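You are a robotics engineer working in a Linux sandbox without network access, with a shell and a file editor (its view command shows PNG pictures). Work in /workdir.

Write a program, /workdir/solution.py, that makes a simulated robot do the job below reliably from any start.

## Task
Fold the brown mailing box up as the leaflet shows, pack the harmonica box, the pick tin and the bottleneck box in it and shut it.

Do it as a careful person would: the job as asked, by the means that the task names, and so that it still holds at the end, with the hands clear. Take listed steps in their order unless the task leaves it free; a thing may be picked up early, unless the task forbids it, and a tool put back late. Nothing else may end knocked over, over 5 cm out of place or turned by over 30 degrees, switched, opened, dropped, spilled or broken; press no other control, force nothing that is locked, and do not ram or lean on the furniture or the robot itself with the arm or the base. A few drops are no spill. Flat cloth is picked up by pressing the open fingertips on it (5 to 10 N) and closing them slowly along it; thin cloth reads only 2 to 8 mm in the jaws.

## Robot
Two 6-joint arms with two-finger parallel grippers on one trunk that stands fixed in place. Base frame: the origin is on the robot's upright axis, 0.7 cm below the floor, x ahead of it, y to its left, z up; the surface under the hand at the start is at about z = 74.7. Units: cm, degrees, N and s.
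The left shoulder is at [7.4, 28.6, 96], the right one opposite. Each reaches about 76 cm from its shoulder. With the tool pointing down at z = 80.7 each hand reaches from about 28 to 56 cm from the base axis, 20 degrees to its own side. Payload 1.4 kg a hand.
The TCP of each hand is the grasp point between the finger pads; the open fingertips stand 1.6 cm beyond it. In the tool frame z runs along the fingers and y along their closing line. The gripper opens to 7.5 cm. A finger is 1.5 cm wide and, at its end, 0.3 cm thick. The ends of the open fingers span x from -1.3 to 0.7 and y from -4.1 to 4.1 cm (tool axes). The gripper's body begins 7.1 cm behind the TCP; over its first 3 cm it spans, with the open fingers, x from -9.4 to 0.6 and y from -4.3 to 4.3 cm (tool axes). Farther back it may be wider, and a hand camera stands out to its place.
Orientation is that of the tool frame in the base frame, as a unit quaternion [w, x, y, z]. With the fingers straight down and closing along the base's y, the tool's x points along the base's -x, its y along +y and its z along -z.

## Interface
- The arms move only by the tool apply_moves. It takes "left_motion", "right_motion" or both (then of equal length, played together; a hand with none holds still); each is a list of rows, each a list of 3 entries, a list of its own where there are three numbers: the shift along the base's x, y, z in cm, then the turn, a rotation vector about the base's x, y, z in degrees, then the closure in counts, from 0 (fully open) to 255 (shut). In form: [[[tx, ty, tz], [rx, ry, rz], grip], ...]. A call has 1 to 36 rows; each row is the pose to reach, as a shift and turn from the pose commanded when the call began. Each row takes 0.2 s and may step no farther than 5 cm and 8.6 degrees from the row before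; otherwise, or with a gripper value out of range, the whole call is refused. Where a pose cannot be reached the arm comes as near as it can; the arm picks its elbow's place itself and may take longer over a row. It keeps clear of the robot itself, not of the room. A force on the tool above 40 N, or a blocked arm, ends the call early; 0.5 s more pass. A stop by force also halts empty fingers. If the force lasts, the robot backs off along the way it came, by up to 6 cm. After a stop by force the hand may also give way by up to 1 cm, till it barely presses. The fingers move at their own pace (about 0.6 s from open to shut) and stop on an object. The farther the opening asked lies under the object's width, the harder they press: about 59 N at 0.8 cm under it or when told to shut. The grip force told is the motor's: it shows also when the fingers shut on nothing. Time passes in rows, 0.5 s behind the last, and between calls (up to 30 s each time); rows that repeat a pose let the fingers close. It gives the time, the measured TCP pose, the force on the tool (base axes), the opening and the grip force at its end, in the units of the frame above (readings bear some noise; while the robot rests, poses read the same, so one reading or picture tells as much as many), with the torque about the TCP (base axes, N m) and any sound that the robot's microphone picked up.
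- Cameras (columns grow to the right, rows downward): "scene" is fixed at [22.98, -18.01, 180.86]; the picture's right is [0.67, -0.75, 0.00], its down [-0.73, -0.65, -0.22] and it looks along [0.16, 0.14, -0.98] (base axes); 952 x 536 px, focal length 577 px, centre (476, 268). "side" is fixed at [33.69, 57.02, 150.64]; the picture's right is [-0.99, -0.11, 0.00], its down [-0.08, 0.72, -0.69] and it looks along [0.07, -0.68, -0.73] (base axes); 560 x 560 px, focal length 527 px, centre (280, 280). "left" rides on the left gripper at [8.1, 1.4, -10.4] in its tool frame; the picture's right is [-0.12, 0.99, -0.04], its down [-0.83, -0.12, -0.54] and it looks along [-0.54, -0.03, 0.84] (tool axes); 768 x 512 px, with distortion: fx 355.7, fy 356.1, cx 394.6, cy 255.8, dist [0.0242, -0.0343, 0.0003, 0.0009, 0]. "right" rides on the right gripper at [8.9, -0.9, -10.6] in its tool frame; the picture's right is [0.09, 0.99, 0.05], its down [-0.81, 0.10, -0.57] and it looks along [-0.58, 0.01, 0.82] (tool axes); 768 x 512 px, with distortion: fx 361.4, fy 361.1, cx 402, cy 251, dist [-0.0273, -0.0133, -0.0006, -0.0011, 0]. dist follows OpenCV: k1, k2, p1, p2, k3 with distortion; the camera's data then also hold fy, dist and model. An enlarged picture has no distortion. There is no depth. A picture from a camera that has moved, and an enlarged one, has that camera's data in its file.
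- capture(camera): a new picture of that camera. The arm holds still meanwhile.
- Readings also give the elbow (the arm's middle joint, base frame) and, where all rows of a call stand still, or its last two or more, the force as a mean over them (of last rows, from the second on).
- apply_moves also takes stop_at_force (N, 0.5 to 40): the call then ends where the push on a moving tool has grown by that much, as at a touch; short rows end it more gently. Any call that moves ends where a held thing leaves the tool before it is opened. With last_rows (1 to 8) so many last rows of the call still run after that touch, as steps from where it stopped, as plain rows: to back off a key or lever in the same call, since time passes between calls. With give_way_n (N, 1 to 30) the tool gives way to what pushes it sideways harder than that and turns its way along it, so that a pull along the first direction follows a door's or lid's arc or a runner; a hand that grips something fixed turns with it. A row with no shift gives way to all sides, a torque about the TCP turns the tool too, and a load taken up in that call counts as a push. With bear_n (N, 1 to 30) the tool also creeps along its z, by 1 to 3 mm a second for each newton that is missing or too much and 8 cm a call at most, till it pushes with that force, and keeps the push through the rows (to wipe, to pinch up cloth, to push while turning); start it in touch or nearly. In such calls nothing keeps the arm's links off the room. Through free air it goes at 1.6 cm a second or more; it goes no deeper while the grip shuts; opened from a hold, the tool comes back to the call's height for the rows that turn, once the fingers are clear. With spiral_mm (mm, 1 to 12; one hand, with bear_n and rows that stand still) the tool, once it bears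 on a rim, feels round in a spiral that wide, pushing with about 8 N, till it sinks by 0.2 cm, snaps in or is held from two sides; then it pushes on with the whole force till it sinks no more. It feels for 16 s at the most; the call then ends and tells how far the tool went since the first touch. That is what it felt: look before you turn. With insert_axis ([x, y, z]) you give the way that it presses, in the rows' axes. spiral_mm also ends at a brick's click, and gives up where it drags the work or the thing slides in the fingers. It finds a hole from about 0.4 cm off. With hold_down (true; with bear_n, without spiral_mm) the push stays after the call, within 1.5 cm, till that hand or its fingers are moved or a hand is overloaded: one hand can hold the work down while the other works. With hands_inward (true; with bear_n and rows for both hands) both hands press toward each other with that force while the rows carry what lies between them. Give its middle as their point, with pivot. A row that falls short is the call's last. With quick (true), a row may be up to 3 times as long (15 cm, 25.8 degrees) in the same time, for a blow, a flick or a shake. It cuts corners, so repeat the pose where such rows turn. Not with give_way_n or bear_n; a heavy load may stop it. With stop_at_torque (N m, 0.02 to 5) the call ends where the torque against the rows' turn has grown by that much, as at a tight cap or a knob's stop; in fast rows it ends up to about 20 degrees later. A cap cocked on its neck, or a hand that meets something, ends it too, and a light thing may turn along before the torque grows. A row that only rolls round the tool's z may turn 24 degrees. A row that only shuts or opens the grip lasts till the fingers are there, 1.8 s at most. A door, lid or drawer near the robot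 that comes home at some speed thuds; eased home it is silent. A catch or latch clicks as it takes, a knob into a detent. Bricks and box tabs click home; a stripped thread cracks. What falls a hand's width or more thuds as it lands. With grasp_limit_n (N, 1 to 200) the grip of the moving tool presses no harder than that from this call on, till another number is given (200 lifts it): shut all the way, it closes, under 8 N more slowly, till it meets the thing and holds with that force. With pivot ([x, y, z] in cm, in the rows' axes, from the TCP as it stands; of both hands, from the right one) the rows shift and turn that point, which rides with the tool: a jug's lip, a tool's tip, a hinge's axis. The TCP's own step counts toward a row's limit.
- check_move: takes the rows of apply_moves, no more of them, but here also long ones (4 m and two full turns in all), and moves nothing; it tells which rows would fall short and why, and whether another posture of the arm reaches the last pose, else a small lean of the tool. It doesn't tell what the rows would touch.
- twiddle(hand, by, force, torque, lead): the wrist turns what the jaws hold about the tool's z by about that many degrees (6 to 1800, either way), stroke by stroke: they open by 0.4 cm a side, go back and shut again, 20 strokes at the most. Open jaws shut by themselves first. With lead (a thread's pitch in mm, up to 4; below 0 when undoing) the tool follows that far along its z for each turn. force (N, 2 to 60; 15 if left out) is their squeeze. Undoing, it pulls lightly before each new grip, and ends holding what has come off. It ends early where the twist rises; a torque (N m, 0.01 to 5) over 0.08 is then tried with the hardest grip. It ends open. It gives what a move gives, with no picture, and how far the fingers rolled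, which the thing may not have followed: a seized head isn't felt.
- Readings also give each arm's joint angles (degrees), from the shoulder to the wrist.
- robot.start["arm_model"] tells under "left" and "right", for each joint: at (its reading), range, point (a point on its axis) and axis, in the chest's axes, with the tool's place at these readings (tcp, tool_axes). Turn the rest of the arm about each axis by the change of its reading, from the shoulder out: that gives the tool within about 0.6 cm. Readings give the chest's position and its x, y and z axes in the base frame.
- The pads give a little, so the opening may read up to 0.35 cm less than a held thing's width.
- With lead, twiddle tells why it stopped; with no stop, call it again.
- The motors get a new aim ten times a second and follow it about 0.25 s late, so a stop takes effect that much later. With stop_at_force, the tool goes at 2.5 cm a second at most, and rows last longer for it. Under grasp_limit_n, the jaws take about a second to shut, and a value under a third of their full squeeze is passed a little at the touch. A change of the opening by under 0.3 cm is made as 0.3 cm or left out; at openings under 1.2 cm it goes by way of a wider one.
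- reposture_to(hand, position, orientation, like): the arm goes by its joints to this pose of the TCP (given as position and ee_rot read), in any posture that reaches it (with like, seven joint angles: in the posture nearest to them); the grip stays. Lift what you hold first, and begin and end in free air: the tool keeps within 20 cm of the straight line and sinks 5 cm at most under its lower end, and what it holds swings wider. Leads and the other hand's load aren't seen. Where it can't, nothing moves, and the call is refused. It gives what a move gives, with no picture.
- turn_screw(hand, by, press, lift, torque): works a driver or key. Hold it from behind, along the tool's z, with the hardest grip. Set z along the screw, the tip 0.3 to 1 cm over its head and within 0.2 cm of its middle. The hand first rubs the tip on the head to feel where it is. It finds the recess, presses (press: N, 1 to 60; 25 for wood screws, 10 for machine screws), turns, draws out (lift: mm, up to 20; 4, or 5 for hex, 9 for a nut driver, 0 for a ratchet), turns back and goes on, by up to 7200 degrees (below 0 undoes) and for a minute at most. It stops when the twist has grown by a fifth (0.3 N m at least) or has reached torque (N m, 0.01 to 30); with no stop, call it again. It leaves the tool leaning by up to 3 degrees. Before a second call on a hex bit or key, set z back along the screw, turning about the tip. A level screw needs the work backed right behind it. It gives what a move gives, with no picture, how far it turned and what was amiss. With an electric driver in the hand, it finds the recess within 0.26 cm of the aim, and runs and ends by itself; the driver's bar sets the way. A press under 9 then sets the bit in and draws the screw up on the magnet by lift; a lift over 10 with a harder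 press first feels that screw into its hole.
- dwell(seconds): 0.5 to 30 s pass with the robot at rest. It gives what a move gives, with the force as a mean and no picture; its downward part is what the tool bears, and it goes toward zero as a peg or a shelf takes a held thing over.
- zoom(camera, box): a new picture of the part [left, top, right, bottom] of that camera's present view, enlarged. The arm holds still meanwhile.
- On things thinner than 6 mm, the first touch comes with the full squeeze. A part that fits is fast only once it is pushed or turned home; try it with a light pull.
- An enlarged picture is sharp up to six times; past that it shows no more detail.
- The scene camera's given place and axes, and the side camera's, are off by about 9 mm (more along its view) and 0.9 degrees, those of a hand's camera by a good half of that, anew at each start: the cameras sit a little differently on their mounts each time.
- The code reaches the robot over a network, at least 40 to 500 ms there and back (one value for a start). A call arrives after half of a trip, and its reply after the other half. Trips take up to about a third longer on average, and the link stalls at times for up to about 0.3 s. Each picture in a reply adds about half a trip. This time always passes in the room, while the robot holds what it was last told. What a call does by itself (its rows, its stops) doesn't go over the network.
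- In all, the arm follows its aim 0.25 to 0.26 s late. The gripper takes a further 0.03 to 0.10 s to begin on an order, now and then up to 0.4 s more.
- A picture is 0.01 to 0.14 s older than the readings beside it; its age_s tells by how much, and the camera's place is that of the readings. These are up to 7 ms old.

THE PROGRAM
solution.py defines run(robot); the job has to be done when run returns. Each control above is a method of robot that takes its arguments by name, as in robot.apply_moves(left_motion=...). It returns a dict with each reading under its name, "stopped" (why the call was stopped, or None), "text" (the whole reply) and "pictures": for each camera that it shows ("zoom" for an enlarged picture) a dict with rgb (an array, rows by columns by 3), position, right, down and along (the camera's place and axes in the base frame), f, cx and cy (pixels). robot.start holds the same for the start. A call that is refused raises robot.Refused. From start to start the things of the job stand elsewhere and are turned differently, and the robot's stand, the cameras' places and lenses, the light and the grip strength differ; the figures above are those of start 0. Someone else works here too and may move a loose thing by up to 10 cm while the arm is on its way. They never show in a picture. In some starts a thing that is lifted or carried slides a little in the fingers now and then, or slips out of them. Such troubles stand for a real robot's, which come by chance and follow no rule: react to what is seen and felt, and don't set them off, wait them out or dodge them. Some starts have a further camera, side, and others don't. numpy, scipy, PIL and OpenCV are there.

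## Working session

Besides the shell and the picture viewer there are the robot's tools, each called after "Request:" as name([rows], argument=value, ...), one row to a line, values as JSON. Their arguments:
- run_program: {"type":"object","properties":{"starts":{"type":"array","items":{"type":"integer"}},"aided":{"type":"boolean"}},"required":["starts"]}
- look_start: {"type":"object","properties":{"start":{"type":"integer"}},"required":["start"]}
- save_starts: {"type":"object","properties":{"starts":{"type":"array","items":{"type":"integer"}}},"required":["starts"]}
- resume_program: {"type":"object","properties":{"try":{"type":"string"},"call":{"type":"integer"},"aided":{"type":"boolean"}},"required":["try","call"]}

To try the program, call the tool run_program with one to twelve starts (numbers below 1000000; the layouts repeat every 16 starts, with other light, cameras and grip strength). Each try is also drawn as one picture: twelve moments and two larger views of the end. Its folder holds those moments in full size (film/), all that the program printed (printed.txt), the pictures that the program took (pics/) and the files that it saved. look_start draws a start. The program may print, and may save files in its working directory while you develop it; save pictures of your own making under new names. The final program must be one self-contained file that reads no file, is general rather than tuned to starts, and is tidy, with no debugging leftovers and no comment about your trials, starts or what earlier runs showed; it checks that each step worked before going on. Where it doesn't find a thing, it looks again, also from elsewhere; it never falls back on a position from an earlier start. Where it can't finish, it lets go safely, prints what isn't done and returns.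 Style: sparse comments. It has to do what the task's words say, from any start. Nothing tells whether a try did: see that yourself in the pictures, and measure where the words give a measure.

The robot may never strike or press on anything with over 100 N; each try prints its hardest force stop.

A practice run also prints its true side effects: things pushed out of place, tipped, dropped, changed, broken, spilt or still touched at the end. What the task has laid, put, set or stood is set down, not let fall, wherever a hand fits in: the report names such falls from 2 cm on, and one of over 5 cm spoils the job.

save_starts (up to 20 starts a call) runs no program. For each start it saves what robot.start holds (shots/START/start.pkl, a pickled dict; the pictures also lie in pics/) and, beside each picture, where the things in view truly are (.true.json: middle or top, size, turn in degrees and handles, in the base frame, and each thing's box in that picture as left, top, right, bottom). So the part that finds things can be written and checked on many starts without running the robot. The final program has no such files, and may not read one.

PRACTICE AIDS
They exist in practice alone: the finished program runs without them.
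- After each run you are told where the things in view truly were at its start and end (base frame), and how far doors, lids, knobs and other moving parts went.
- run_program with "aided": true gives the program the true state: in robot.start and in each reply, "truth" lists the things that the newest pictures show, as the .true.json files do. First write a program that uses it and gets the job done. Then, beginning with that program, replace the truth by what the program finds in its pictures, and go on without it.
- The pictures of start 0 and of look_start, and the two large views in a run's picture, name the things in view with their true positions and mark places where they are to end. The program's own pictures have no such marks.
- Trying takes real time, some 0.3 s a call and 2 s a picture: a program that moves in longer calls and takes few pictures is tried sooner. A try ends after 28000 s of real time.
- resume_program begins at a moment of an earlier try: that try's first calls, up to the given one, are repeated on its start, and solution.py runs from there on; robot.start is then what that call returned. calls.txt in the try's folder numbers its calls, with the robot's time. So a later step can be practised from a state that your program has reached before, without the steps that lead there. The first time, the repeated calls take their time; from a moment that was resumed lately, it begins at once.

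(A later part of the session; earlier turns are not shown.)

```bash
cd /workdir && cat src/find.py
```

```text
# ---------------------------------------------------------------- finding things

def level_grid(xs, ys, cell):
    return np.stack(np.meshgrid(np.arange(*xs, cell), np.arange(*ys, cell), 0, indexing='ij'), -1)[:, :, 0]


CELL = 0.4
GRID, PATCH = level_grid((0, 96), (-70, 70), CELL), level_grid((-10, 10), (-10, 10), 0.1)


def from_above(view, grid):
    """The view's tones at the grid's points, and which of them it shows."""
    uv = view.project(grid)
    return view.sample(view.tones, uv), view.shows(uv)


def edge_field(tones):
    """Squared gradients as complex numbers, so that an edge's two senses agree."""
    down, across = np.gradient(tones, axis=(0, 1))
    return ((down + 1j * across) ** 2).sum(-1)


def morphed(image, how, cells):
    return cv2.morphologyEx(np.float32(image), how, cv2.getStructuringElement(cv2.MORPH_ELLIPSE, (2 * cells + 1,) * 2))


def blobs(mask, least):
    """A mask's connected parts, the largest first."""
    _, labels, stats, _ = cv2.connectedComponentsWithStats(np.uint8(mask))
    areas = stats[:, cv2.CC_STAT_AREA]
    return [labels == i for i in np.argsort(-areas) if i and areas[i] >= least]


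def like_wood(tones, shows):
    """Where the picture is bright and warm, as the table and the card are."""
    return shows & (tones[..., 0] > np.percentile(tones[shows, 0], 70) - 0.7) & (tones[..., 1] + tones[..., 2] > 0.3)


def border(points, count):
    """Evenly spaced points round the convex hull of these, and the outward directions there."""
    hull = cv2.convexHull(np.float32(points[:, :2]))[:, 0]
    hull = np.vstack([hull, hull[:1]])
    ends = np.r_[0, np.cumsum(norm(np.diff(hull, axis=0), axis=1))]
    at = np.linspace(0, ends[-1], 2 * count + 1)[1::2]
    side = np.searchsorted(ends, at) - 1
    along = unit(hull[side + 1] - hull[side])
    return hull[side] + (at - ends[side])[:, None] * along, along[:, ::-1] * [1, -1]


def search(view, z, shapes, within):
    """For each shape, given as border points and directions: how well the edges match it at best, and after which shift."""
    tones, shows = from_above(view, GRID + z * EZ)
    edges = edge_field(tones)
    edges *= shows * morphed(like_wood(tones, shows), cv2.MORPH_DILATE, 2) / (cv2.dilate(np.abs(edges), np.ones((5, 5))) + 0.025 ** 2)
    waves = np.stack(np.meshgrid(*map(np.fft.fftfreq, shows.shape), indexing='ij'), -1)
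    edges = fft2(edges) * (np.exp(-40 * dot(waves, waves)) - np.exp(-300 * dot(waves, waves)))
    shifts = waves.reshape(-1, 2) * shows.shape * CELL
    for P, along in shapes:
        here, on = (view.on_level(view.project(Q), z) for Q in (P, P + 0.1 * along))
        template, way = np.zeros(shows.shape, complex), (on - here) @ [10j, -10, 0]
        np.add.at(template, tuple((np.rint((here - GRID[0, 0]) / CELL).astype(int)[:, :2] % shows.shape).T), way ** 2 / (abs(way) + 0.01))
        match = ifft2(edges * fft2(template).conj()).real.ravel() * (norm(shifts, axis=1) < within)
        yield match.max(), shifts[match.argmax()]


class Item:
    """A thing told by its colour. `T` is at the middle of its foot, with x along it."""

    def __init__(self, name, size, colour):
        self.name, self.size, self.colour, self.round = name, V(*size), np.float32([0, *colour]), size[0] == size[1]
        ring = heading(np.arange(0, 360, 30)).T if self.round else itertools.product((-1, 1), repeat=2)
        self.corners = np.array([(x / 2, y / 2, z) for x, y in ring for z in (0, 1)]) * size
        self.coloured = np.maximum(self.corners, V(-99, -99, 0.6 * size[2] * self.round))
        self.T = self.prism = None

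    @property
    def place(self):
        return self.T[:3, 3]

    def lay(self, T):
        self.T, self.prism = T, Prism(moved(T, self.corners), T[2, 3] + self.size[2])

    def match(self, view, near, grid, odds=0):
        """The best pose on the grid, after how well (1 at most) edges follow its outline and the colour falls off across them."""
        def at(image, offsets):
            return np.array([np.roll(image, -k, (0, 1)) for k in np.rint(offsets / cell).astype(int)])
        level, cell = near[2] + 0.6 * self.size[2], norm(grid[0, 1] - grid[0, 0])
        tones, shows = from_above(view, grid * [1, 1, 0] + level * EZ)
        tones = cv2.GaussianBlur(tones, (0, 0), 0.2 / cell)
        likeness, edges = np.where(shows, tones @ self.colour, np.nan), edge_field(tones)
        edges /= np.abs(edges) + (0.09 * cell) ** 2
        best = -np.inf, None
        for yaw in [0] if self.round else np.arange(0, 180, 22.5 * cell):
            P, out = border(view.on_level(view.project(moved(lying(*near, yaw), self.coloured)), level) - near, 32)
            falls = np.tanh((at(likeness, P - 0.45 * out) - at(likeness, P + 0.45 * out)) / 0.2)
            fits = (at(edges, P) * np.complex64(out @ [1, -1j])[:, None, None] ** 2).real * (0.65 + 0.35 * falls)
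            scores = cv2.GaussianBlur(np.nansum(fits, 0) / np.maximum(np.isfinite(fits).sum(0), 24), (0, 0), 0.2 / cell)
            i = np.unravel_index(np.argmax(scores + odds), scores.shape)
            best = max(best, ((scores + odds)[i], lying(*grid[i][:2], near[2], yaw)), key=lambda found: found[0])
        return best


VANTAGES = ((0.3, 0, 12), (0.3, 60, 9), (0.7, -50, 7))
UNCHANGED = ((0, {}),)


class Finder(Planner):
    def __init__(self, robot):
        super().__init__(robot)
        self.board = Item('board', (24.8, 14, 0.9), (-0.8, -0.8))
        self.items = [Item('harmonica box', (11, 3.45, 2.5), (-0.3, -1)), Item('pick tin', (5.25, 5.25, 2.2), (1, -0.3)),
                      Item('bottleneck box', (7.2, 3, 3), (-0.6, 1))]
        self.table, self.clutter, self.contents, self.outcomes = None, [], {}, UNCHANGED
        for key, value, doubt in (('x', 38, 20), ('y', 10, 20), ('z', 74.2, 1.2)):
            self.belief.expect(key, value, doubt)

    @property
    def things(self):
        return {**dict(enumerate(self.clutter)), **{item.name: item.prism for item in self.items + [self.board] if item.prism}}

    def survey(self):
        """Finds the blank, learns the arms' and cameras' errors from it, and maps what else is on the table."""
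        for arm in self.arms:
            self.park(arm)
        overview = self.view('scene')
        self.find_blank()
        self.map_table(overview)
        for arm in (self.right, self.left):
            for vantage, opening in enumerate((FULL_OPENING, 0, 0)):
                self.overlook(arm, self.box.at(0, 3, 0), vantage, opening)
                if vantage < 2:
                    self.sight_fingers(arm)
                if not self.look([arm.name]):
                    self.review(arm)
            self.park(arm)
        self.look(self.fixed)
        self.map_table(overview)
        for item in sorted(self.items, key=lambda item: not item.round):
            self.find(item)
        self.find_board(overview)

    def overlook(self, arm, point, vantage, opening=None):
        """Brings a hand's camera over a point, or as near as is easy."""
        slant, roll, height = VANTAGES[vantage]
        out = unit((point - V(6, 30 * arm.side, 0)) * [1, 1, 0])
        shifts = np.array(block(range(-24, 13, 2), range(-20, 21, 4), range(0, 21, 4)))
        poses = pose(point + height * EZ + shifts, np.tile(frame(slant * out - EZ, rot(EZ, roll) @ -out), (len(shifts), 1, 1)))
        hand = hand_at(arm, poses, FULL_OPENING)
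        scores = np.min([2 * arm.ease(poses), room(hand, self.box) / 3, self.clear_of_things(hand) / 3], 0)
        self.travel(arm, poses[np.argmax(np.minimum(scores, 1) - norm(shifts, axis=1) / 100)], opening)

    def vantages(self, points, arm=None):
        """Cameras to look with: as things stand, and then after bringing a free hand over each of these points."""
        yield [*self.fixed, *([arm.name] if arm else [])]
        for vantage, point in itertools.product(range(len(VANTAGES)), points):
            arm = self.left if point[1] > 0 else self.right
            with contextlib.suppress(Mishap):
                self.park(self.other(arm))
                self.overlook(arm, point, vantage)
            yield [*self.fixed, arm.name]

    def whereabouts(self, view, box, turns, within):
        """Where a wide search of a view finds the box, as changes of x, y and yaw, the best first."""
        shapes = [box.but({'yaw': box['yaw'] + turn}).edges(view.p, True)[1:3] for turn in turns]
        scores, shifts = map(np.array, zip(*search(view, box['z'], shapes, within)))
        peaks = (scores >= np.roll(scores, 1)) & (scores >= np.roll(scores, -1))
        return [V(*shifts[i], turns[i]) for i in np.argsort(-scores) if peaks[i]]

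    def look(self, cameras, outcomes=UNCHANGED, within=0):
        """Updates the estimate from new pictures, if they bear out one of the outcomes here or `within` so many cm."""
        box = self.box.but(outcomes[0][1])
        views = [self.view(camera, *((box.at(0, 6, 2), max(60, 44 + 1.6 * within)) if camera in self.fixed else ())) for camera in cameras]
        turns, count = (range(-180, 180, 3), 6) if within > 20 else (range(-36, 37, 3), 2)
        places = [(0, {})]
        for view in views[:len(cameras) - (len(cameras) > len(self.fixed))] if within else []:
            for rank, change in enumerate(self.whereabouts(view, box, turns, within)[:count]):
                if norm(change / [1, 1, 3]) < 1.5:
                    break
                places += [(-5 - rank, {key: (box[key] + by, doubt) for key, by, doubt in zip(PLACE, change, (2, 2, 3))})]
        guesses = [(odds + more, {**{name: (angle, 6) for name, angle in angles.items()}, **place})
                   for odds, angles in outcomes for more, place in places]
        return self.belief.weigh(views, guesses) > SEEN

    def find_blank(self):
        if not any(self.look(cameras, within=30) or cameras[-1] not in self.fixed and self.look(cameras[-1:], within=30)
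                   for cameras in self.vantages([V(34, y, self.box['z'] + 12) for y in (10, -10)])):
            raise Trouble('the blank is not to be seen')

    def expect(self, angles, *others):
        """Notes what the coming stroke should do to the creases. It may fall short, or end in one of the other ways."""
        box = self.box
        self.outcomes = [(odds, {name: box[name] + share * (angle - box[name]) for name, angle in angles.items()})
                         for share, odds in ((1, 0), (0.7, -3), (0.35, -3), (0, -2))] + [(-3, other) for other in others]

    def review(self, arm, slid=0.7):
        """Looks what a stroke has done, and where the box lies now."""
        self.belief.loosen(['x', 'y'], slid)
        self.belief.loosen(['yaw'], 3 * slid)
        self.belief.loosen([key for key in KEYS[4:] if abs(self.box[key]) > 5], 1.5)
        if not self.look([*self.fixed, arm.name], self.outcomes, 14):
            raise Mishap('the box is not as expected')
        self.outcomes = UNCHANGED

    def map_table(self, view):
        box = self.box
        view.place(view.terms @ self.belief.x)
        tones, shows = from_above(view, GRID + box['z'] * EZ)
        wood = blobs(morphed(like_wood(tones, shows), cv2.MORPH_OPEN, 3), 0)[0]
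        wood &= np.min(list(box.distances(GRID + box['z'] * EZ).values()), 0) > 1
        self.table = Prism(GRID[wood], box['z'], 0.6)
        darker = (tones < np.median(tones[wood], 0) - V(0.35, 0.2, 0)).all(-1)
        self.clutter = [Prism(GRID[part], box['z'] + 12, 1) for part in blobs(morphed(shows & darker, cv2.MORPH_OPEN, 3), 500)
                        if np.mean(self.table.beside(GRID[part]) < 0) > 0.4]

    def find_board(self, view):
        middle = np.median([item.place for item in self.items], 0)
        self.board.lay(self.board.match(view, V(*middle[:2], self.box['z']), GRID, -norm((GRID - middle)[..., :2], axis=-1) / 40)[1])

    def odds(self):
        """Nought on the grid where a thing can lie, and far less elsewhere."""
        return -9.0 * np.any([GRID[..., 0] < 18] + [prism.beside(GRID) < 1 for prism in self.clutter], 0)

    def ground(self, point):
        """The point of the box's floor, the board or the table at that place."""
        box = self.box
        inside = PANELS['floor'].beside(inv(box.T) @ V(*point, 1)) < 0
        on_board = not self.board.prism or self.board.prism.beside(point) < 0
        return V(*point[:2], box['z'] + (2 * HALF_CARD if inside else self.board.size[2] * on_board))

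    def spot(self, item, near, cameras):
        """Looks for a thing, most of all near that place, and tells whether it was seen."""
        found = []
        for camera in cameras:
            view = self.view(camera, *((near, 70) if camera in self.fixed else ()))
            for name, F in self.box.frames().items():
                if np.prod(moved(inv(F), np.array([view.p, near + EZ]))[:, 2]) < 0:
                    view.hide(moved(F, PANELS[name].outline @ np.eye(2, 3)), 0.3)
            away = norm((GRID - near)[..., :2], axis=-1)
            place = self.ground(item.match(view, self.ground(near), GRID, self.odds() - away / 100)[1][:3, 3])
            score, T = item.match(view, place, PATCH + place)
            score -= norm(place - near) / 200
            slant = (place - view.p)[:2] / (view.p - place - item.size)[2]
            sureness = inv(np.outer(slant, slant) + np.eye(2) * (1 if camera in self.fixed else 0.15))
            found += [(score + 0.2 * (camera not in self.fixed), T, sureness)] if score > 0.54 else []
        if found:
            best = max(found, key=lambda sighting: sighting[0])[1]
            weights, shifts = zip(*[(W, W @ (T - best)[:2, 3]) for _, T, W in found if norm((T - best)[:3, 3]) < 3])
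            item.lay(shifted(*inv(sum(weights)) @ sum(shifts)) @ best)
        return bool(found)

    def find(self, item, arm=None):
        near = next((other.place for other in [item] + self.items if other.T is not None), V(58, -10, self.box['z']))
        if not any(self.spot(item, near, cameras) for cameras in self.vantages([near, self.box.at(0, 0, 3)], arm)):
            raise Trouble('the %s is not to be seen' % item.name)
```

```bash
cd /workdir && sed -n 1,260p src/job.py
```

```text
# ---------------------------------------------------------------- folding

WALL, LID = PANELS['front'].reach, PANELS['lid'].reach
PRESS = 26
BROKEN, RAISED, TIPPED = 7, 38, 48
CATCHES = ((0, -3, 19, 5), (3, -4, 24, 7), (0, -5, 17, 5), (-3, -2, 28, 9))


def kept(angle):
    """The angle that a crease springs back to."""
    return 0.59 * angle


def flap_of(name, tilt, best=0):
    """A flap's length and the ways to set a hand across its crease."""
    span = 6 if 'side' in name else 4
    return PANELS[name].reach, grips(steps(-span, span, 2), np.linspace(-tilt, tilt, 5), lambda x, t: abs(x - best) / (20 if best else 50) + 8 * abs(t) / tilt ** 2)


def ear_grips(crease):
    up = np.sign(crease[2, 0])
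    return grips([0.85 * up], up * np.arange(-135, -44, 15), lambda x, t: abs(abs(t) - 90) / 150)


def closing(angle, length=LID):
    """A finger behind the lid when that stands at this angle from the table. Past upright the other one backs the box."""
    back = min(angle - np.interp(angle, [20, 60], [0, 10]), 90)
    tilt, opening = np.interp(angle, [20, 100], [-45, -35]), np.interp(angle, [100, 120], [0, 7.4])
    bite = np.interp(angle, [50, 100, 125], [2, 5.5, 8.6]) if angle < 125 else length + np.interp(angle, [150, 157], [5, 5.8]) / cosd(angle)
    along = max(angle, 104 + tilt)
    out, up = WALL * heading(back) + length * heading(angle) - bite * heading(along) + 0.2 * heading(angle - 90)
    return Stage(spot(out, up, tilt) @ shifted(y=opening / 2), opening, {'back': back, 'lid': angle - back})


def righting(back, lid):
    """A finger low on a lid that has sprung open, so that it rights the back wall and hardly bends the lid."""
    out, up = WALL * heading(back) + 2.2 * heading(back + lid - 5)
    return Stage(spot(out, up, -35) @ shifted(y=3.7), 7.4, {'back': back, 'lid': lid})


def tucking(angle, flap, tilt=-30):
    """The jaws round the lid's front edge, one fingertip on the flap and one on the lid, seen from the front crease."""
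    out, up = V(-18.3, WALL + HALF_CARD) + LID * heading(180 - angle) + 2.7 * heading(183 - angle - flap)
    return Stage(spot(out, up, tilt) @ shifted(y=-2.2), 4.4, {'back': 90, 'lid': angle - 90, 'flap': flap})


FRONT_PANELS = lineage('inner') + ['front ear+', 'front ear-']
ROLLED = {**dict.fromkeys(lineage('front ear+') + lineage('front ear-'), 89), 'front': 90, 'top': 80, 'inner': 100}
SPRUNG = [{'front': front, 'top': top, 'inner': inner, 'side+': sides, 'side-': sides}
          for front, sides in ((56, 78), (88, 66)) for top, inner in ((8, 5), (52, 8), (48, 65))]
SHUT = dict(back=89, lid=92, flap=86)
AJAR = [dict(zip(SHUT, angles)) for angles in ((86, 81, 88), (87, 86, 42), (56, 55, 52), (54, 38, 56))]
MIDDLE_GRIPS = grips((-1.5, 0, 1.5), range(-40, 41, 10), lambda x, t: abs(x) / 20 + abs(t) / 100)
FRONT_GRIP, PRESSED = spot(-0.33, 1.8), Stage(spot(-0.33, 1), 1, ROLLED, press=22)
WALL_GRIP, WALL_STOP = spot(-0.33, 3.4), spot(0.2, 3.8, -40)
ON_LID = spot(-0.3, 6.1, 10) @ shifted(y=-2.2)


class Work:
    """A hand set for a stroke."""

    def __init__(self, rig, stroke, arm, grip):
        self.rig, self.stroke, self.arm, self.grip = rig, stroke, arm, grip
        self.helper = self.held = None

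    @property
    def base(self):
        return self.rig.box.T @ self.stroke.base

    def at(self, T):
        return self.base @ T @ self.grip

    @property
    def before(self):
        return self.at(self.stroke.stages[0].T) @ shifted(z=-self.stroke.back_off)

    @property
    def now(self):
        return inv(self.base) @ self.arm.pose @ inv(self.grip)

    @property
    def height(self):
        return -self.now[2, 3]

    def on(self, box):
        """Where a hand that holds the box is when the box lies so."""
        return box.frames()['floor'] @ self.held

    def push(self, out, up, lever=(0, 0, 0)):
        R = self.base[:3, :3]
        return force(R @ V(0, out, -up), R @ lever)

    def arrive(self):
        self.rig.travel(self.arm, self.before, self.stroke.stages[0].opening)

    def follow(self, path, **options):
        if not self.rig.move(self.arm, path, **options):
            raise Mishap('the %s hand was stopped' % self.arm.name)
        if self.rig.holder and self.rig.holder.arm.empty:
            raise Mishap('the box has slipped')

    def move(self, path, **options):
        self.follow([(None if w[0] is None else self.at(w[0]), *w[1:]) for w in path], **options)

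    def go(self, T=None, opening=None, push=None, **options):
        self.move([(T, opening, push)], **options)

    def leave(self, opening):
        self.go(None, opening, NO_PUSH)
        self.rig.go(self.arm, self.arm.aim @ shifted(z=-self.stroke.back_off), step=2)


class Folder(Finder):
    misses = 0

    @property
    def holder(self):
        return self.left.holding or self.right.holding

    def begin(self, *strokes, rate=None):
        """Slides the box to where one of these strokes can be made, if need be, and sets a hand for it."""
        first_hold, rate = self.holder, rate or (lambda box: self.choose(strokes, box).score)
        for _ in range(4 * bool(self.walls())):
            score = rate(self.box) * (self.lid_room(self.box.T) > 0.3)
            goal = score < FAIR and self.place_for(rate, score)
            if goal:
                self.carry(goal.way)
            elif score < FAIR / 2 and first_hold and self.holder is first_hold:
                self.change_hold(strokes[0])
            else:
                break
        rate(self.box)
        return self.set_hands(self.choose(strokes, self.box))

    def set_hands(self, option):
        """Brings a hand before its stroke, and the other to the box if the stroke needs that."""
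        _, _, stroke, arm, grip, hold = option
        if arm is None:
            raise Mishap('no hand reaches')
        work, planned = Work(self, stroke, arm, grip), self.box.T
        work.arrive()
        if isinstance(stroke.helper, Stroke):
            work.helper = Work(self, stroke.helper, self.other(arm), hold)
            work.helper.arrive()
            self.look([work.helper.arm.name])
        elif not stroke.helper:
            self.park(self.other(arm))
        if not self.look([arm.name]):
            self.review(arm)
            if not self.look([arm.name]):
                self.belief.distrust(arm)
                self.look([arm.name])
        if norm(between(planned, self.box.T) / [4, 4, 4, 1, 1, 1]) > 2:
            raise Mishap('the box has moved')
        if hold is not None and not work.helper:
            self.steady(self.other(arm), hold)
        self.home_in(arm, work.before)
        return work

    def break_crease(self, name):
        """One fingertip pins the blank while the other catches the flap's edge, and the hand rolls over the first."""
        def rolled(angle, width):
            return spot(reach - width, 0.3, angle) @ shifted(y=width / 2 - angle / 120)

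        def pinning(lever, inward, angle=0):
            return work.push(-inward, -PRESS, -lever * lean(angle)[:3, 1])
        along, tilt, squeeze, inward = CATCHES[self.misses % len(CATCHES)]
        reach, ways = flap_of(name, 15, along)
        astride = Stage(spot(reach / 2 - 0.4, HALF_CARD, tilt), reach + 2.2, press=PRESS)
        work = self.begin(Stroke(self.box.crease(name), [astride, Stage(rolled(32, 6), 6, {name: 38}, press=PRESS)],
                                 ways, [name], 1.6))
        self.expect({name: 16})
        work.move([(astride.T,), (None, None, pinning(0.3, 0))], step=0.8)
        work.move([(None, reach + 2.2 - 2.4 * u, pinning(2.5 * u, inward * u)) for u in steps(0.2, 1, 0.16)], rest=1, grasp_limit_n=squeeze)
        width = work.arm.opening
        here = shifted(*(work.now - rolled(0, width))[:2, 3])
        work.move([(here @ rolled(a, width), reach - 1, pinning(width / 2, inward * (1 - a / 34), a)) for a in 34 * steps(0, 1, 0.07) ** 1.5], rest=3)
        work.leave(FULL_OPENING)
        self.review(work.arm)
        self.misses = self.misses + 1 if self.box[name] < BROKEN else 0

    def stand_up(self, name, angle):
        """Shuts the jaws on a slightly raised flap, which stands it up, and leans it on to `angle`."""
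        reach, ways = flap_of(name, 30)
        edge = reach * cosd(self.box[name])
        down = spot(edge + 0.7, 0, -3) @ shifted(y=-3.5)
        work = self.begin(Stroke(self.box.crease(name), [Stage(down, 7, press=8), Stage(on_flap(angle, 2.5), 0.3, {name: angle})],
                                 ways, [name], 3.5))
        self.expect({name: kept(angle) - 6})
        work.move([(down, None, work.push(0, -4)), (spot(edge / 2 - 0.8, 0, -3), edge, work.push(0, -7))], step=1, grasp_limit_n=55)
        path = [(spot(np.interp(w, [0, 2.8, 5], [0.5, 2.4, 1.7]), np.interp(w, [0, 3], [1.6, 0])), w * (w > 1.2)) for w in steps(edge, 0, 0.45)]
        work.move(path)
        work.go(spot(0, 2.0), 0, work.push(0, -2), rest=4)
        radius = work.height
        path = [(on_flap(a, radius),) for a in steps(90, angle, 7)]
        work.move(path, rest=3)
        work.move(path[::-1])
        edge = reach * cosd(kept(angle))
        work.go(spot(edge / 2, radius), edge + 2.5)
        work.leave(edge + 2.5)
        self.review(work.arm, 1.5)

    def overbend(self, name, angle):
        """One fingertip pins the blank while the other shuts and draws a raised flap far past upright."""
        def bending(a):
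            tilt = min((a - start) * 0.8, 34, (187 - a) * 0.8)
            width = (pin * cosd(tilt) + reach * cosd(a - tilt) + HALF_CARD if a < 90 + tilt
                     else (pin * sind(a) + HALF_CARD * (1 + cosd(a))) / sind(a - tilt))
            return Stage(spot(-pin, HALF_CARD, tilt) @ shifted(y=width / 2), width, {name: a}, press=24)

        def pressing(stage):
            return stage.T, stage.opening, work.push(-3, -stage.press, -stage.T[:3, 1] * stage.opening / 2)
        reach, ways = flap_of(name, 20)
        start = self.box[name]
        pin = min(7.2 - reach * cosd(start), reach + 0.9, 3.6 if name == 'top' else 6)
        down = Stage(spot(reach * cosd(start) + 0.9, HALF_CARD) @ shifted(y=-3.75), FULL_OPENING)
        work = self.begin(Stroke(self.box.crease(name), [down] + [bending(a) for a in steps(start, angle, 40)], ways, [name], 6))
        self.expect({name: kept(angle) - 3})
        work.move([(shifted(z=-0.5) @ down.T,), (spot(3.75 - pin, 0.6),)], step=1.5)
        path = [pressing(bending(a)) for a in steps(start, angle, 8)]
        work.move(path, step=1, rest=5, grasp_limit_n=30)
        self.hold()
        work.move(path[:len(path) // 4:-1], step=1)
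        work.go(shifted(y=0.7) @ bending(start + 20).T, FULL_OPENING, NO_PUSH)
        work.leave(FULL_OPENING)
        self.review(work.arm)

    def walls(self):
        return [name for name in ('side+', 'side-', 'front') if self.box[name] > (80 if name == 'front' else RAISED)]

    def wall_holds(self, floors, bends=None):
        """The strokes that take a wall and go with the floor through these places, which bend creases by `bends`."""
        box, strokes = self.box, []
        for name in self.walls():
            edge, grip = WALL * cosd(box[name]), FRONT_GRIP if name == 'front' else on_flap(88, 1.8)
            stages = [Stage(spot(edge / 2 + grip[1, 3], 1.6), abs(edge) + 3)]
            stages += [Stage(grip, 1 if bends else 4, bend, floor) for floor, bend in zip(floors, bends or itertools.repeat({}))]
            ways = grips((-6.9, -5, -2.6, 0, 2.6, 5, 6.9), range(-54, 55, 9), lambda x, t: abs(t) / 200)
            strokes += [Stroke(box.crease(name), stages, ways, FRONT_PANELS if name == 'front' else [name], 5.5)]
        return strokes

    def take(self, work):
        """The hand takes a wall by its faces and keeps it."""
        work.go(work.stroke.stages[0].T, step=1.5)
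        work.go(work.stroke.stages[1].T, 0, grasp_limit_n=55, rest=4)
        work.held = work.stroke.base @ shifted(z=1.8 - work.height) @ work.stroke.stages[1].T @ work.grip
        work.arm.holding = work
        return work

    def release(self, work):
        work.arm.holding = None
        work.leave(4.5)
        self.review(work.arm, 1.5)

    def rock(self, work, name, first, last):
        """Tips the held box over a crease, which the table then bends."""
        work.follow([(self.box.T @ PANELS[name].bent(-tip) @ work.held, None, force(-min(tip / 4, 4) * EZ))
                     for tip in steps(first, last, 5)], rest=2)
```

```bash
cd /workdir && sed -n 260,510p src/job.py
```

```text
                     for tip in steps(first, last, 5)], rest=2)

    def carry(self, whole_way):
        """Slides the box through these places, in as many holds as it takes. A tipped box is set upright meanwhile."""
        holder, way, tip = self.holder, whole_way, self.box['tip']
        while not holder:
            option = self.choose(self.wall_holds([inv(self.box.T) @ box.T for box in [self.box] + way[::-3]]), self.box)
            if option.score > FAIR or len(way) < 2:
                break
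            way = way[:len(way) * 3 // 4]
        work = holder or self.take(self.set_hands(option))
        self.park(self.other(work.arm))
        if tip > 5:
            self.lay_lid(0)
        work.held = inv(self.box.T) @ work.arm.aim if holder else work.held
        self.move(work.arm, [(box.T @ work.held,) for box in way], step=1.6, turn=3.5)
        end = work.arm.aim
        self.home_in(work.arm, end, 0.4)
        self.belief.x[[0, 1, 3]] += between(self.box.T, end @ inv(work.held))[[3, 4, 2]]
        if holder:
            self.review(work.arm, 1.5)
        else:
            self.release(work)
        if tip > 5:
            self.lay_lid(TIPPED)
        if len(way) < len(whole_way):
            self.carry(whole_way[len(way):])

    def fold_ear(self, name, angle):
        start, side = self.box[name], PANELS[name].parent
        base = self.box.but({side: 88}).crease(name)
        around = Stage(shifted(z=3.6 * cosd(self.box[side])) @ on_flap(start, 4.3), 4)
        stages = [Stage(on_flap(a, 4.3), 0.3, {name: a, side: 88}) for a in np.linspace(start, angle, 6)]
        work = self.begin(Stroke(base, [around] + stages, ear_grips(base), [name], 4, NAMES))
        self.expect({name: kept(angle)})
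        work.go(around.T, step=1.5)
        work.go(None, 0, grasp_limit_n=20)
        work.move([(on_flap(a, 4.3),) for a in steps(start, angle, 7)], rest=5)
        self.hold()
        work.move([(on_flap(a, 4.3),) for a in steps(angle, kept(angle), 7)])
        work.leave(3)
        self.review(work.arm, 0.3)

    def tipping(self, name):
        tips = (0, 20, 38, 55)
        return self.wall_holds([PANELS[name].bent(-tip) for tip in tips], [{name: tip} for tip in tips])

    def lift_front(self):
        work = self.take(self.begin(*self.tipping('front')))
        self.expect({'front': 25})
        self.rock(work, 'front', 0, 55)
        self.hold()
        self.rock(work, 'front', 55, 0)
        self.release(work)

    def roll_front(self):
        """The back of a finger lifts the front wall and folds the inner wall over the ears; the jaws press it home."""
        def lifting(front):
            slope = front + fold
            tilt, bite = min(slope / 2 - 55, 0), np.interp(slope, [50, 90], [2.0, 1.5])
            out, up = WALL * heading(front) + 5.53 * heading(slope) - bite * heading(max(slope, 104 + tilt))
            return Stage(spot(out + 0.2, up, tilt), 0, {'front': front})

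        def rolling(slope):
            out, up = V(-0.3, WALL + 0.1) + np.interp(slope, [125, 180], [3.9, 1.3]) * heading(slope)
            opening = np.interp(slope, [95, 145], [0.6, 3.5])
            T = spot(out, up, np.interp(slope, [90, 150], [-10, 0])) @ shifted(y=opening / 2)
            return Stage(T, opening, dict(front=90, top=slope - 90))

        def reached():
            _, out, down = (work.now @ shifted(y=-work.arm.opening / 2))[:3, 3]
            return 90 + atand(-0.3 - out, -down - WALL - 0.1)
        fold = self.box['top'] + self.box['inner']
        fold *= fold > 20
        rise = [lifting(a) for a in steps(self.box['front'], 90, 12)]
        start = rise[0]._replace(T=shifted(0, 1.4, -0.8 * (fold > 0)) @ rise[0].T)
        work = self.begin(Stroke(self.box.crease('front'), [start] + rise[1::2] + [rolling(a) for a in steps(100, 180, 25)] + [PRESSED],
                                 MIDDLE_GRIPS, lineage('inner'), 4, ['floor']))
        self.expect(ROLLED, *SPRUNG)
        work.go(start.T)
        work.move([(s.T, 0, work.push(*2 * heading(s.angles['front'] + fold + 90))) for s in rise], step=1.2)
        for newtons in range(5, 14):
            slope = reached()
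            if slope < 138:
                work.go(*rolling(slope + 15)[:2], work.push(*newtons * heading(slope + 112)), step=1.2)
        for slope, newtons in ((155, 10), (168, 13), (180, 16)):
            work.go(*rolling(slope)[:2], work.push(*newtons * heading(168 + 0.6 * slope)), step=1.2)
        work.go(spot(-0.7, WALL), None, work.push(-3, -12), step=0.4, rest=2)
        self.lock_front(work)

    def press_front(self):
        """Takes hold again of a front wall that is rolled but has not clicked, and stands it up."""
        def astride(front):
            return Stage(on_flap(front, WALL - 1.2) @ shifted(y=-1.3), 3.6, {'front': front})
        rise = [astride(a) for a in steps(self.box['front'], 93, 12)]
        work = self.begin(Stroke(self.box.crease('front'), rise + [PRESSED], MIDDLE_GRIPS, FRONT_PANELS, 4, ['floor']))
        self.expect(ROLLED, *SPRUNG)
        work.move([stage[:2] for stage in rise], step=1)
        self.lock_front(work)

    def lock_front(self, work):
        for _ in range(5):
            if not self.seat_tabs(work) or self.clicks:
                break
        work.leave(2.5)
        if self.clicks:
            self.belief.lock(ROLLED)
            self.outcomes = UNCHANGED
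        else:
            self.park(self.other(work.arm))
            self.overlook(work.arm, self.box.at(0, -9, 5), 0)
        self.review(work.arm, 0.5)

    def seat_tabs(self, work):
        """Wedges the inner wall down, squeezes the double wall, and bears on it with an easing grip till the tabs click.

        Tells whether the jaws are still astride the wall.
        """
        for newtons in (7, 8, 10, 12, 14):
            outer = np.interp(work.height, [4.3, 5], [0.3, 1])
            if work.height > 1.8:
                work.go(spot(outer - 1.4, work.height - 0.1), 2.8, work.push(-1, -4))
                work.go(spot(outer / 2 - 1.4, max(work.height - 1.6, 1.5)), outer + 2.8,
                        work.push(0, -newtons if work.height > 3.8 else -7), step=0.8)
        work.go(spot(-0.33, max(work.height - 1.5, 1.4)), 0, work.push(0, -2), step=0.4, rest=6, grasp_limit_n=55)
        astride = work.arm.opening > 0.55 or work.height > 4
        if 0.55 < work.arm.opening < 1.15 and work.height < 3:
            work.go(spot(-0.33, work.height), 0, work.push(0, -28), rest=3)
            for squeeze in (24, 20, 17, 14):
                if not self.clicks and work.height > 0.7:
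                    work.go(rest=4, grasp_limit_n=squeeze)
            work.go(None, 0, NO_PUSH)
        work.move([(None, 2), (spot(-0.33, max(work.height, 2.5)),)])
        return astride

    def lid_hand(self, box):
        return self.right if cosd(box['yaw']) < 0 else self.left

    def lid_holds(self):
        strokes = self.tipping('back')
        for stroke in strokes:
            stroke.costs = stroke.costs + (stroke.poses[:, -1] @ V(0, 0, -15, 1))[:, 1] / 30
            stroke.only = self.other(self.lid_hand(self.box))
        return strokes

    def take_for_lid(self):
        return self.holder or self.take(self.begin(*self.lid_holds()))

    def change_hold(self, stroke):
        """Takes the box anew, where it suits a stroke on the lid that the present hold can't bring it to."""
        def rate(box):
            arm = self.lid_hand(box)
            scores = self.scores(arm, stroke, was.but({key: box[key] for key in PLACE}))
            for shuns, most in ((box.T @ stroke.poses[scores.argmax()], 1), (None, 1.3 * FAIR)):
                for hold in holds:
                    hold.only, hold.shuns = self.other(arm), shuns
                score = scores.max() > 0 and min(scores.max(), self.choose(holds, box).score, most)
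                if score > FAIR:
                    break
            return score
        was = self.box
        if was['tip'] > 5:
            self.lay_lid(0)
        self.release(self.holder)
        holds = self.lid_holds()
        self.take(self.begin(*holds, rate=rate))
        if was['tip'] > 5:
            self.lay_lid(TIPPED)

    def lift_back(self):
        holder = self.take_for_lid()
        self.expect({'back': 20})
        self.rock(holder, 'back', 0, 55)
        self.hold()
        self.rock(holder, 'back', 55, 0)
        self.review(holder.arm)

    def push_lid(self, pushes, helper=None):
        """Sets a finger behind the lid, ready to push it through these stages."""
        out, up = WALL * (heading(self.box['back']) - heading(pushes[0].angles['back']))
        first = Stage(spot(out + 1.5, up - 0.8) @ pushes[0].T, pushes[0].opening)
        return self.begin(Stroke(self.box.crease('back'), [first] + pushes[1:], MIDDLE_GRIPS, lineage('flap'), 3, helper))

    def raise_back(self):
        self.take_for_lid()
        start, length = self.box['back'] + self.box['lid'], LID + PANELS['flap'].reach
        work = self.push_lid([closing(a, length) for a in steps(start, 98, 18)])
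        self.expect({'back': 38, 'lid': 0})
        work.move([(work.stroke.stages[0].T,)] + [(closing(a, length).T,) for a in steps(start, 98, 5)], step=2)
        self.hold()
        work.move([(closing(a, length).T,) for a in steps(98, 28, 5)], step=2)
        work.leave(0)
        self.review(work.arm)

    def lay_lid(self, tip):
        """Tips the held box back so that the lid lies on the table, or with `tip` 0 sets it upright again."""
        holder, was = self.take_for_lid(), self.box['tip']
        self.park(self.other(holder.arm))
        self.expect({'tip': tip, 'back': tip, 'lid': 0} if tip else {'back': 30, 'lid': 0})
        if not tip:
            self.belief.expect('tip', 0, 0.01)
        self.rock(holder, 'back', was, tip)
        self.review(holder.arm)

    def shut(self):
        """One hand lowers the lid, whose wings go in by themselves. The other holds the box, then tucks in the flap."""
        back, lid, flap = self.box['back'], self.box['lid'], min(self.box['flap'], 60)
        if lid < 25:
            rise, hold = [closing(a) for a in np.linspace(back + lid, 115, 21)], (WALL_GRIP, 2.6)
        else:
            rise, hold = [righting(a, lid) for a in np.linspace(back, 93, 6)], (WALL_STOP, 0)
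        low, angle = closing(157), np.clip(back + lid, 160, 166)
        above = tucking(angle - 4, flap)
        holds = [Stage(*hold, stage.angles) for stage in rise[::5]] + [Stage(WALL_STOP, 0, closing(148).angles)]
        holds += [above._replace(T=shifted(z=-2) @ above.T), tucking(169, 99), Stage(ON_LID, 4.4, SHUT)]
        ways = grips((-3, -1.5, 0, 1.5, 3), range(-40, 41, 10), lambda x, t: abs(x) / 20 + abs(t) / 100)
        work = self.push_lid(rise[::5] + [closing(148), low, low, low],
                             Stroke(self.box.crease('front'), holds, ways, FRONT_PANELS + ['flap', 'lid']))
        helper = work.helper
        self.expect(SHUT, *AJAR)
        helper.move([hold, (None, 0, HOLD / 3 * (lid < 25))], step=1.5, rest=3, grasp_limit_n=30)
        work.move([stage[:2] for stage in work.stroke.stages[:1] + rise], step=2)
        if lid < 25:
            helper.move([(None, 0, NO_PUSH), (shifted(y=-0.7) @ WALL_GRIP, 2.4), (WALL_STOP @ shifted(y=-1.2),)])
        work.move([closing(a)[:2] for a in steps(max(115, 93 + lid), 150, 4)])
        helper.move([(WALL_STOP @ shifted(0, -helper.arm.opening / 2, -2.5),), (spot(6, 6.5, -30), 0)], step=1.5)
        work.move([closing(a)[:2] for a in steps(150, 157, 4)])
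        self.home_in(work.arm, work.at(low.T))
        helper.move([(spot(4, 13, -30),), holds[-3][:2]])
        self.home_in(helper.arm, helper.at(holds[-3].T))
        self.tuck(helper, angle, flap)
        work.move([(closing(a).T,) for a in steps(157, 105, 8)])
        work.leave(None)
        self.review(helper.arm, 1.5)

    def tuck(self, work, angle, flap):
        """Bends the flap in and brings the lid down with it. Only if the flap passes the front wall is the lid pressed home."""
        work.go(tucking(angle + 2, flap).T, step=0.7)
        for newtons in (4, 6, 8):
            work.move([(tucking(angle, flap + u * (102 - flap)).T, None, work.push(-newtons * u, -1)) for u in steps(0.2, 1, 0.16)], step=0.7)
            work.move([(tucking(170, 100, tilt).T, None, work.push(-newtons, -4, (0, -2, 1))) for tilt in (-30, -18)], step=0.7, rest=2)
            if work.height < 7:
                work.go(ON_LID, None, work.push(0, -8, -2.2 * EY), turn=5, rest=4)
                self.hold()
                break
        work.go(spot(4, 12, -30), None, NO_PUSH, step=1.5)
```

```bash
cd /workdir && cat src/pack.py
```

```text
# ---------------------------------------------------------------- packing

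SLOTS = {'harmonica box': (0, 4.2, 180), 'pick tin': (-3.9, -2.4, 30), 'bottleneck box': (3.1, -2.7, 30)}
GENTLE = 9
PLAYS = ((3.2, 0), (1.8, 0.3))
FLIP, HERE, ABOVE = turned(EX, 180), np.eye(4), shifted(z=-7.5)


def item_grips(item, along=0.2, aside=12):
    """Ways to take a thing by its width, up to a share `along` it from its middle and leaning `aside`."""
    if item.round:
        ways = list(itertools.product([0], range(0, 360, 15), (0, 15, 30, 40, 46, 51), {12 - aside, 0, aside - 12}))
    else:
        ways = list(itertools.product(V(-along, 0, along) * item.size[0], (0, 180), range(-20, 51, 10), steps(-aside, aside, 12)))
    return (np.array([lying(x, 0, cosd(tilt) - 1.4 - abs(tilt) / 150 - abs(side) / 200, yaw) @ shifted(-sind(tilt)) @ lean(side) @ turned(-EY, tilt)
                      for x, yaw, tilt, side in ways]),
            np.array([abs(x) / 12 + abs(tilt) / 200 + abs(side) / 70 for x, _, tilt, side in ways]))


def hooks(way, best, cost):
    """Ways to slant shut fingers over a thing's rim, their straight edge leading the `way`, their tips away from the `best` one."""
    ways = list(itertools.product(range(0, 360, 10), (45, 51, 57), (-100, 100)))
    poses = np.array([turned(EZ, yaw) @ turned(-EY, tilt) @ turned(EZ, roll) @ shifted(z=1.7) for yaw, tilt, roll in ways])
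    return poses, cost + V(*ways)[:, 1] / 150 + poses[:, :3, 2] @ best / 4 - poses[:, :3, 0] @ way / 3


def slot(item, arrangement):
    """The poses on the box's floor that a thing may have when the three are turned and mirrored so."""
    (x, y, step), (turn, mirror) = SLOTS[item.name], arrangement
    return [turned(EZ, turn) @ lying(mirror * x, y, 2 * HALF_CARD, yaw) for yaw in range(0, 360, step)]


class Packer(Folder):
    arrangements = list(itertools.product((0, 90, 180, 270), (1, -1)))

    def in_box(self, item):
        return inv(self.box.T) @ item.T

    def unpacked(self):
        return [item for item in self.items if item.name not in self.contents]

    def slots(self, item):
        """The places for a thing in the arrangement begun with, or if they are taken, the roomiest of all in the box."""
        def clearance(T):
            P = moved(T, np.concatenate([item.corners * share for share in (1, 0.6, 0.2)]))
            return min([7.8 - np.abs(P[:, :2]).max()] + [prism.beside(moved(box, P)).min() for prism in taken])
        box, taken = self.box.T, [other.prism for other in self.items if other.name in self.contents]
        free = [T for each in self.arrangements for T in slot(item, each) if clearance(T) > 0.2]
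        anywhere = [lying(x, y, 2 * HALF_CARD, yaw) for x, y, yaw in block(range(-5, 6), range(-5, 6), range(0, 360, 45)) if not free]
        return free or [T for T in sorted(anywhere, key=clearance)[-24:] if clearance(T) > 0]

    def plans(self, item, box, least=FAIR):
        """The ways to take a thing while the box lies so, each with a stroke that sets it down in that same grip."""
        def stroke(T, opening, back_off, which):
            stages = [Stage(ABOVE, opening), Stage(HERE, opening)]
            return Stroke(T @ FLIP, stages, (ways[which], costs[which]), [item.name, 'board', 'floor'], back_off)
        (ways, costs), width = item_grips(item), item.size[1]
        for arm, (play, extra) in itertools.product(self.arms, PLAYS):
            take = stroke(inv(box.T) @ item.T, min(width + play, FULL_OPENING), 3, ...)
            take_scores = self.scores(arm, take, box)
            good = take_scores >= least
            for T in self.slots(item) if good.any() else []:
                put = stroke(T, width + 1.2, 0, good)
                scores = np.minimum(self.scores(arm, put, box), take_scores[good])
                i = np.argmax(scores - put.costs - (scores < least))
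                if scores[i] >= least:
                    yield Option(scores[i], put.costs[i] + extra, take, arm, put.grips[i], None), put

    def place_for_packing(self):
        """Where the box should lie so that most of the things can be put in, or None if no place will do."""
        places, best, most = self.places(), None, 0
        for rank, box in enumerate(places[:30:3] + places[30::20][:60]):
            count = sum(any(self.plans(item, box)) for item in self.unpacked())
            if count > most:
                best, most = box, count
            if best and most + rank / 20 >= len(self.unpacked()):
                break
        return best

    def approach(self, item, option):
        """Brings the hand over a thing and looks whether it still lies there."""
        work, was = Work(self, option.stroke, option.arm, option.grip), item.T
        work.arrive()
        self.park(self.other(work.arm))
        if not self.spot(item, item.place, [work.arm.name, 'scene']):
            self.find(item)
            work.arrive()
        turn = 0 if item.round else wrap(between(was, item.T)[2], 180)
        if norm((item.T - was)[:3, 3]) > 2 or abs(turn) > 12:
            raise Mishap('the %s has moved' % item.name)
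        item.lay(pose(item.place, rot(EZ, turn) @ was[:3, :3]))
        work.stroke.base = self.in_box(item) @ FLIP
        close = shifted(z=-3.5) @ work.stroke.stages[1].T
        work.go(close)
        self.home_in(work.arm, work.at(close))
        return work

    def pack(self, item, option, put):
        work = self.approach(item, option)
        work.go(HERE, step=1)
        work.go(None, 0, grasp_limit_n=GENTLE, rest=5)
        try:
            work.go(ABOVE, step=1.5)
            self.deliver(item, Work(self, put, work.arm, work.grip))
        except Mishap:
            self.deliver(item, work)
            raise
        self.arrangements = [each for each in self.arrangements if norm((slot(item, each)[0] - put.base)[:3, 3]) < 0.7]
        self.review(work.arm, 0.3)
        self.find(item, work.arm)
        if np.abs(moved(self.in_box(item), item.corners)[:, :2]).max() < 7.9:
            self.contents[item.name] = self.in_box(item)

    def deliver(self, item, work):
        """Sets a thing down at the end of a stroke, if the hand still has it."""
        arm, load, item.prism = work.arm, moved(inv(work.grip) @ FLIP, item.corners), None
        if arm.opening > 1.5:
            self.travel(arm, work.at(ABOVE), 0, (load, np.zeros(len(load))))
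            with contextlib.suppress(Mishap):
                self.review(arm, 0.2)
        if arm.opening > 1.5:
            work.go(ABOVE)
            self.home_in(arm, work.at(ABOVE))
            work.move([(shifted(z=-1),), (HERE, None, work.push(0, -3))], step=1, rest=2)
            self.go(arm, None, arm.opening + 1.3, NO_PUSH, rest=2)
            self.go(arm, work.at(ABOVE), step=1.5)
            item.lay(work.base @ FLIP)

    def drawings(self, item, arm, hooked):
        """Strokes that draw a thing toward the arm, or away from the box's wall: in the jaws, or hooked by the fingertips."""
        def stroke(start, shift, ways, opening=0, turn=0):
            stages = [Stage(pose(start) @ T, min(opening, FULL_OPENING)) for T in (shifted(z=-6), HERE, lying(*shift, turn))]
            return Stroke(self.in_box(item) @ FLIP, stages, ways, [item.name, 'board'] + NAMES * inside, 3, only=arm)
        (length, width, height), inside = item.size, bool(PANELS['floor'].beside(self.in_box(item)[:3, 3]) < 0)
        best = unit(((self.box.at(0, 0, 0) if inside else V(6, 30 * arm.side, 0)) - item.place) * [1, 1, 0]) @ (item.T @ FLIP)[:3, :3]
        poses, costs = item_grips(item, 0.36, 24)
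        if inside:
            yield stroke(0 * EZ, 2.5 * best, (poses, costs + 1.5 * poses[:, :3, 2] @ best), width + 1.2)
        elif not hooked:
            lengthwise = np.clip(wrap(atand(best[1], best[0]), 180), -40, 40) * (not item.round)
            for (play, extra), turn in itertools.product(PLAYS, {0, lengthwise / 2, lengthwise}):
                yield stroke(0 * EZ, 4.5 * best, (poses, costs + extra - abs(turn) / 100), width + play, turn)
        for swerve in (0, 55, -55) * hooked:
            way = rot(EZ, swerve) @ best
            if item.round:
                yield stroke(-way * (width / 2 + 1.3) - height * EZ, 6 * rot(EZ, 0.7 * swerve) @ best, hooks(way, best, abs(swerve) / 80))
            elif abs(way[1]) > 0.5:
                yield stroke(V(length / 4, -width / 2, 0) * np.sign(way) - 1.5 * way - height * EZ, 7 * way, hooks(way, best, abs(swerve) / 80))

    def draw(self, items):
        """Shifts one of these things, none of which can be packed from where it lies."""
        options = []
        for hooked in (False, True):
            options += [(self.choose(self.drawings(item, arm, hooked), self.box), item) for item in items for arm in self.arms]
            option, item = max(options, key=lambda pair: (min(pair[0].score, FAIR), -pair[0].cost))
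            if option.score > FAIR / 2:
                break
        if option.arm is None:
            raise Trouble('no hand reaches the %s' % item.name)
        work = self.approach(item, option)
        _, start, end = work.stroke.stages
        work.go(start.T, step=0.8)
        work.go(None, 0, grasp_limit_n=GENTLE, rest=5)
        work.go(end.T, step=0.7, rest=2)
        work.move([(None, start.opening), (shifted(z=-8) @ end.T,)], step=1.5)
        item.lay(work.base @ end.T @ inv(start.T) @ FLIP)
        self.find(item, work.arm)

    def pack_next(self):
        for item in self.items:
            if item.name in self.contents:
                item.lay(self.box.T @ self.contents[item.name])
            elif not item.prism:
                self.find(item)
        for item in self.unpacked():
            plans = list(self.plans(item, self.box, FAIR / 2))
            if plans:
                return self.pack(item, *max(plans, key=lambda plan: plan[0].score - plan[0].cost))
        place = self.place_for_packing()
        if place and place.way:
            self.carry(place.way)
        else:
            self.draw(self.unpacked())


# ---------------------------------------------------------------- the job

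class Job(Packer):
    def until(self, done, act, tries=3):
        for _ in range(tries):
            if done():
                break
            try:
                act()
            except Mishap:
                self.recover()
        return done()

    def bend(self, name, wanted, least, act, tries=3):
        """Works on a crease till it stays at the wanted angle, or at the least that will do."""
        if not self.until(lambda: self.box[name] >= wanted, act, tries) and self.box[name] < least:
            raise Trouble('the %s stays at %d degrees' % (name, self.box[name]))

    def let_go(self, arm):
        """Sets down the box if the hand holds it, and takes the hand off whatever it may touch."""
        work, arm.holding = arm.holding, None
        if work:
            self.park(self.other(arm))
            with contextlib.suppress(Mishap):
                if not arm.empty:
                    self.rock(work, 'back', self.box['tip'], 0)
            self.belief.loosen(['back'], abs(self.box['tip']) / 3)
            self.belief.expect('tip', 0, 0.01)
        self.go(arm, None, None, NO_PUSH)
        if work or arm.opening > arm.wanted_opening + 0.12:
            self.go(arm, None, min(arm.opening + 2.5, FULL_OPENING), rest=2)
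        if arm.tip[2] < self.box['z'] + 10:
            self.go(arm, arm.aim @ shifted(z=-6), step=1.5)

    def clear_hands(self):
        for arm in sorted(self.arms, key=lambda arm: bool(arm.holding)):
            self.let_go(arm)
        for arm in self.arms:
            self.park(arm)

    def recover(self):
        self.clear_hands()
        self.belief.loosen(PLACE, 2)
        self.belief.loosen(NAMES[1:], 3)
        outcomes = [(odds or -5, angles) for odds, angles in self.outcomes]
        for again, cameras in enumerate(self.vantages([self.box.at(0, 0, 8)])):
            if again and self.look(cameras, outcomes, 30 if again > 1 else 14):
                self.outcomes = UNCHANGED
                return
        raise Trouble('the box is not to be seen')

    def raise_flap(self, name, lean_to, bend_to, wanted, least):
        def act():
            if PANELS[name].parent == 'lid' and self.box['tip'] < 35:
                self.lay_lid(TIPPED)
            elif self.box[name] < BROKEN:
                self.break_crease(name)
            elif self.box[name] < RAISED:
                self.stand_up(name, lean_to)
            else:
                self.overbend(name, bend_to)
        self.bend(name, wanted, least, act, 14)

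    def handier_first(self, kind):
        return sorted((kind + '+', kind + '-'), key=lambda name: abs((self.box.T @ self.box.crease(name))[0, 3] - 41))

    def fold_sides(self):
        for name in self.handier_first('side'):
            self.raise_flap(name, 125, 152, 74, 68)

    def fold_ears(self):
        for side in '+-':
            self.bend('front ear' + side, 70, 65, lambda: self.fold_ear('front ear' + side, 132))
        for side in '+-':
            self.bend('back ear' + side, 84, 76, lambda: self.fold_ear('back ear' + side, 152))

    def fold_front(self):
        def act():
            if self.box['top'] + self.box['inner'] > 85:
                self.press_front()
            else:
                self.roll_front()
        self.bend('front', 15, 10, self.lift_front)
        if not self.until(lambda: self.clicks, act, 5):
            raise Trouble('the tabs have not clicked')

    def fold_back(self):
        self.lid_spread = True
        self.bend('back', 12, 9, self.lift_back)
        self.bend('back', 30, 20, self.raise_back)

    def fold_wings(self):
        self.raise_flap('flap', 108, 108, 48, 42)
        for name in self.handier_first('wing'):
            self.raise_flap(name, 125, 160, 84, 80)
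        self.lid_spread = False
        self.until(lambda: not self.holder, self.set_down)

    def set_down(self):
        self.lay_lid(0)
        place = self.place_for_packing()
        if place and place.way:
            self.carry(place.way)
        self.release(self.holder)

    def pack_all(self):
        for arm in self.arms:
            self.park(arm)
        for item in self.items:
            self.find(item)
        if not any(self.plans(self.items[0], self.box)):
            self.arrangements = [each for each in self.arrangements if abs(cosd(self.box['yaw'] + each[0])) > 0.7]
        if not self.until(lambda: not self.unpacked(), self.pack_next, 24):
            raise Trouble('the %s is not in the box' % self.unpacked()[0].name)
        self.items = []

    def shut_lid(self):
        if not self.until(lambda: self.box['back'] + self.box['lid'] > 177 and self.box['flap'] > 65, self.shut, 5):
            raise Trouble('the lid stays open')


def run(robot):
    job = Job(robot)
    todo = [('find the blank', job.survey), ('fold up the sides', job.fold_sides), ('fold in the ears', job.fold_ears),
            ('roll the front wall', job.fold_front), ('fold up the back wall', job.fold_back),
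            ('fold the wings and the flap', job.fold_wings), ('pack the three things', job.pack_all), ('shut the lid', job.shut_lid)]
    try:
        while todo:
            todo[0][1]()
            todo.pop(0)
    except (Trouble, robot.Refused, ValueError, IndexError, np.linalg.LinAlgError, cv2.error) as trouble:
        print('Not done: %s (%s).' % (', '.join(name for name, _ in todo), trouble))
    job.clear_hands()
```

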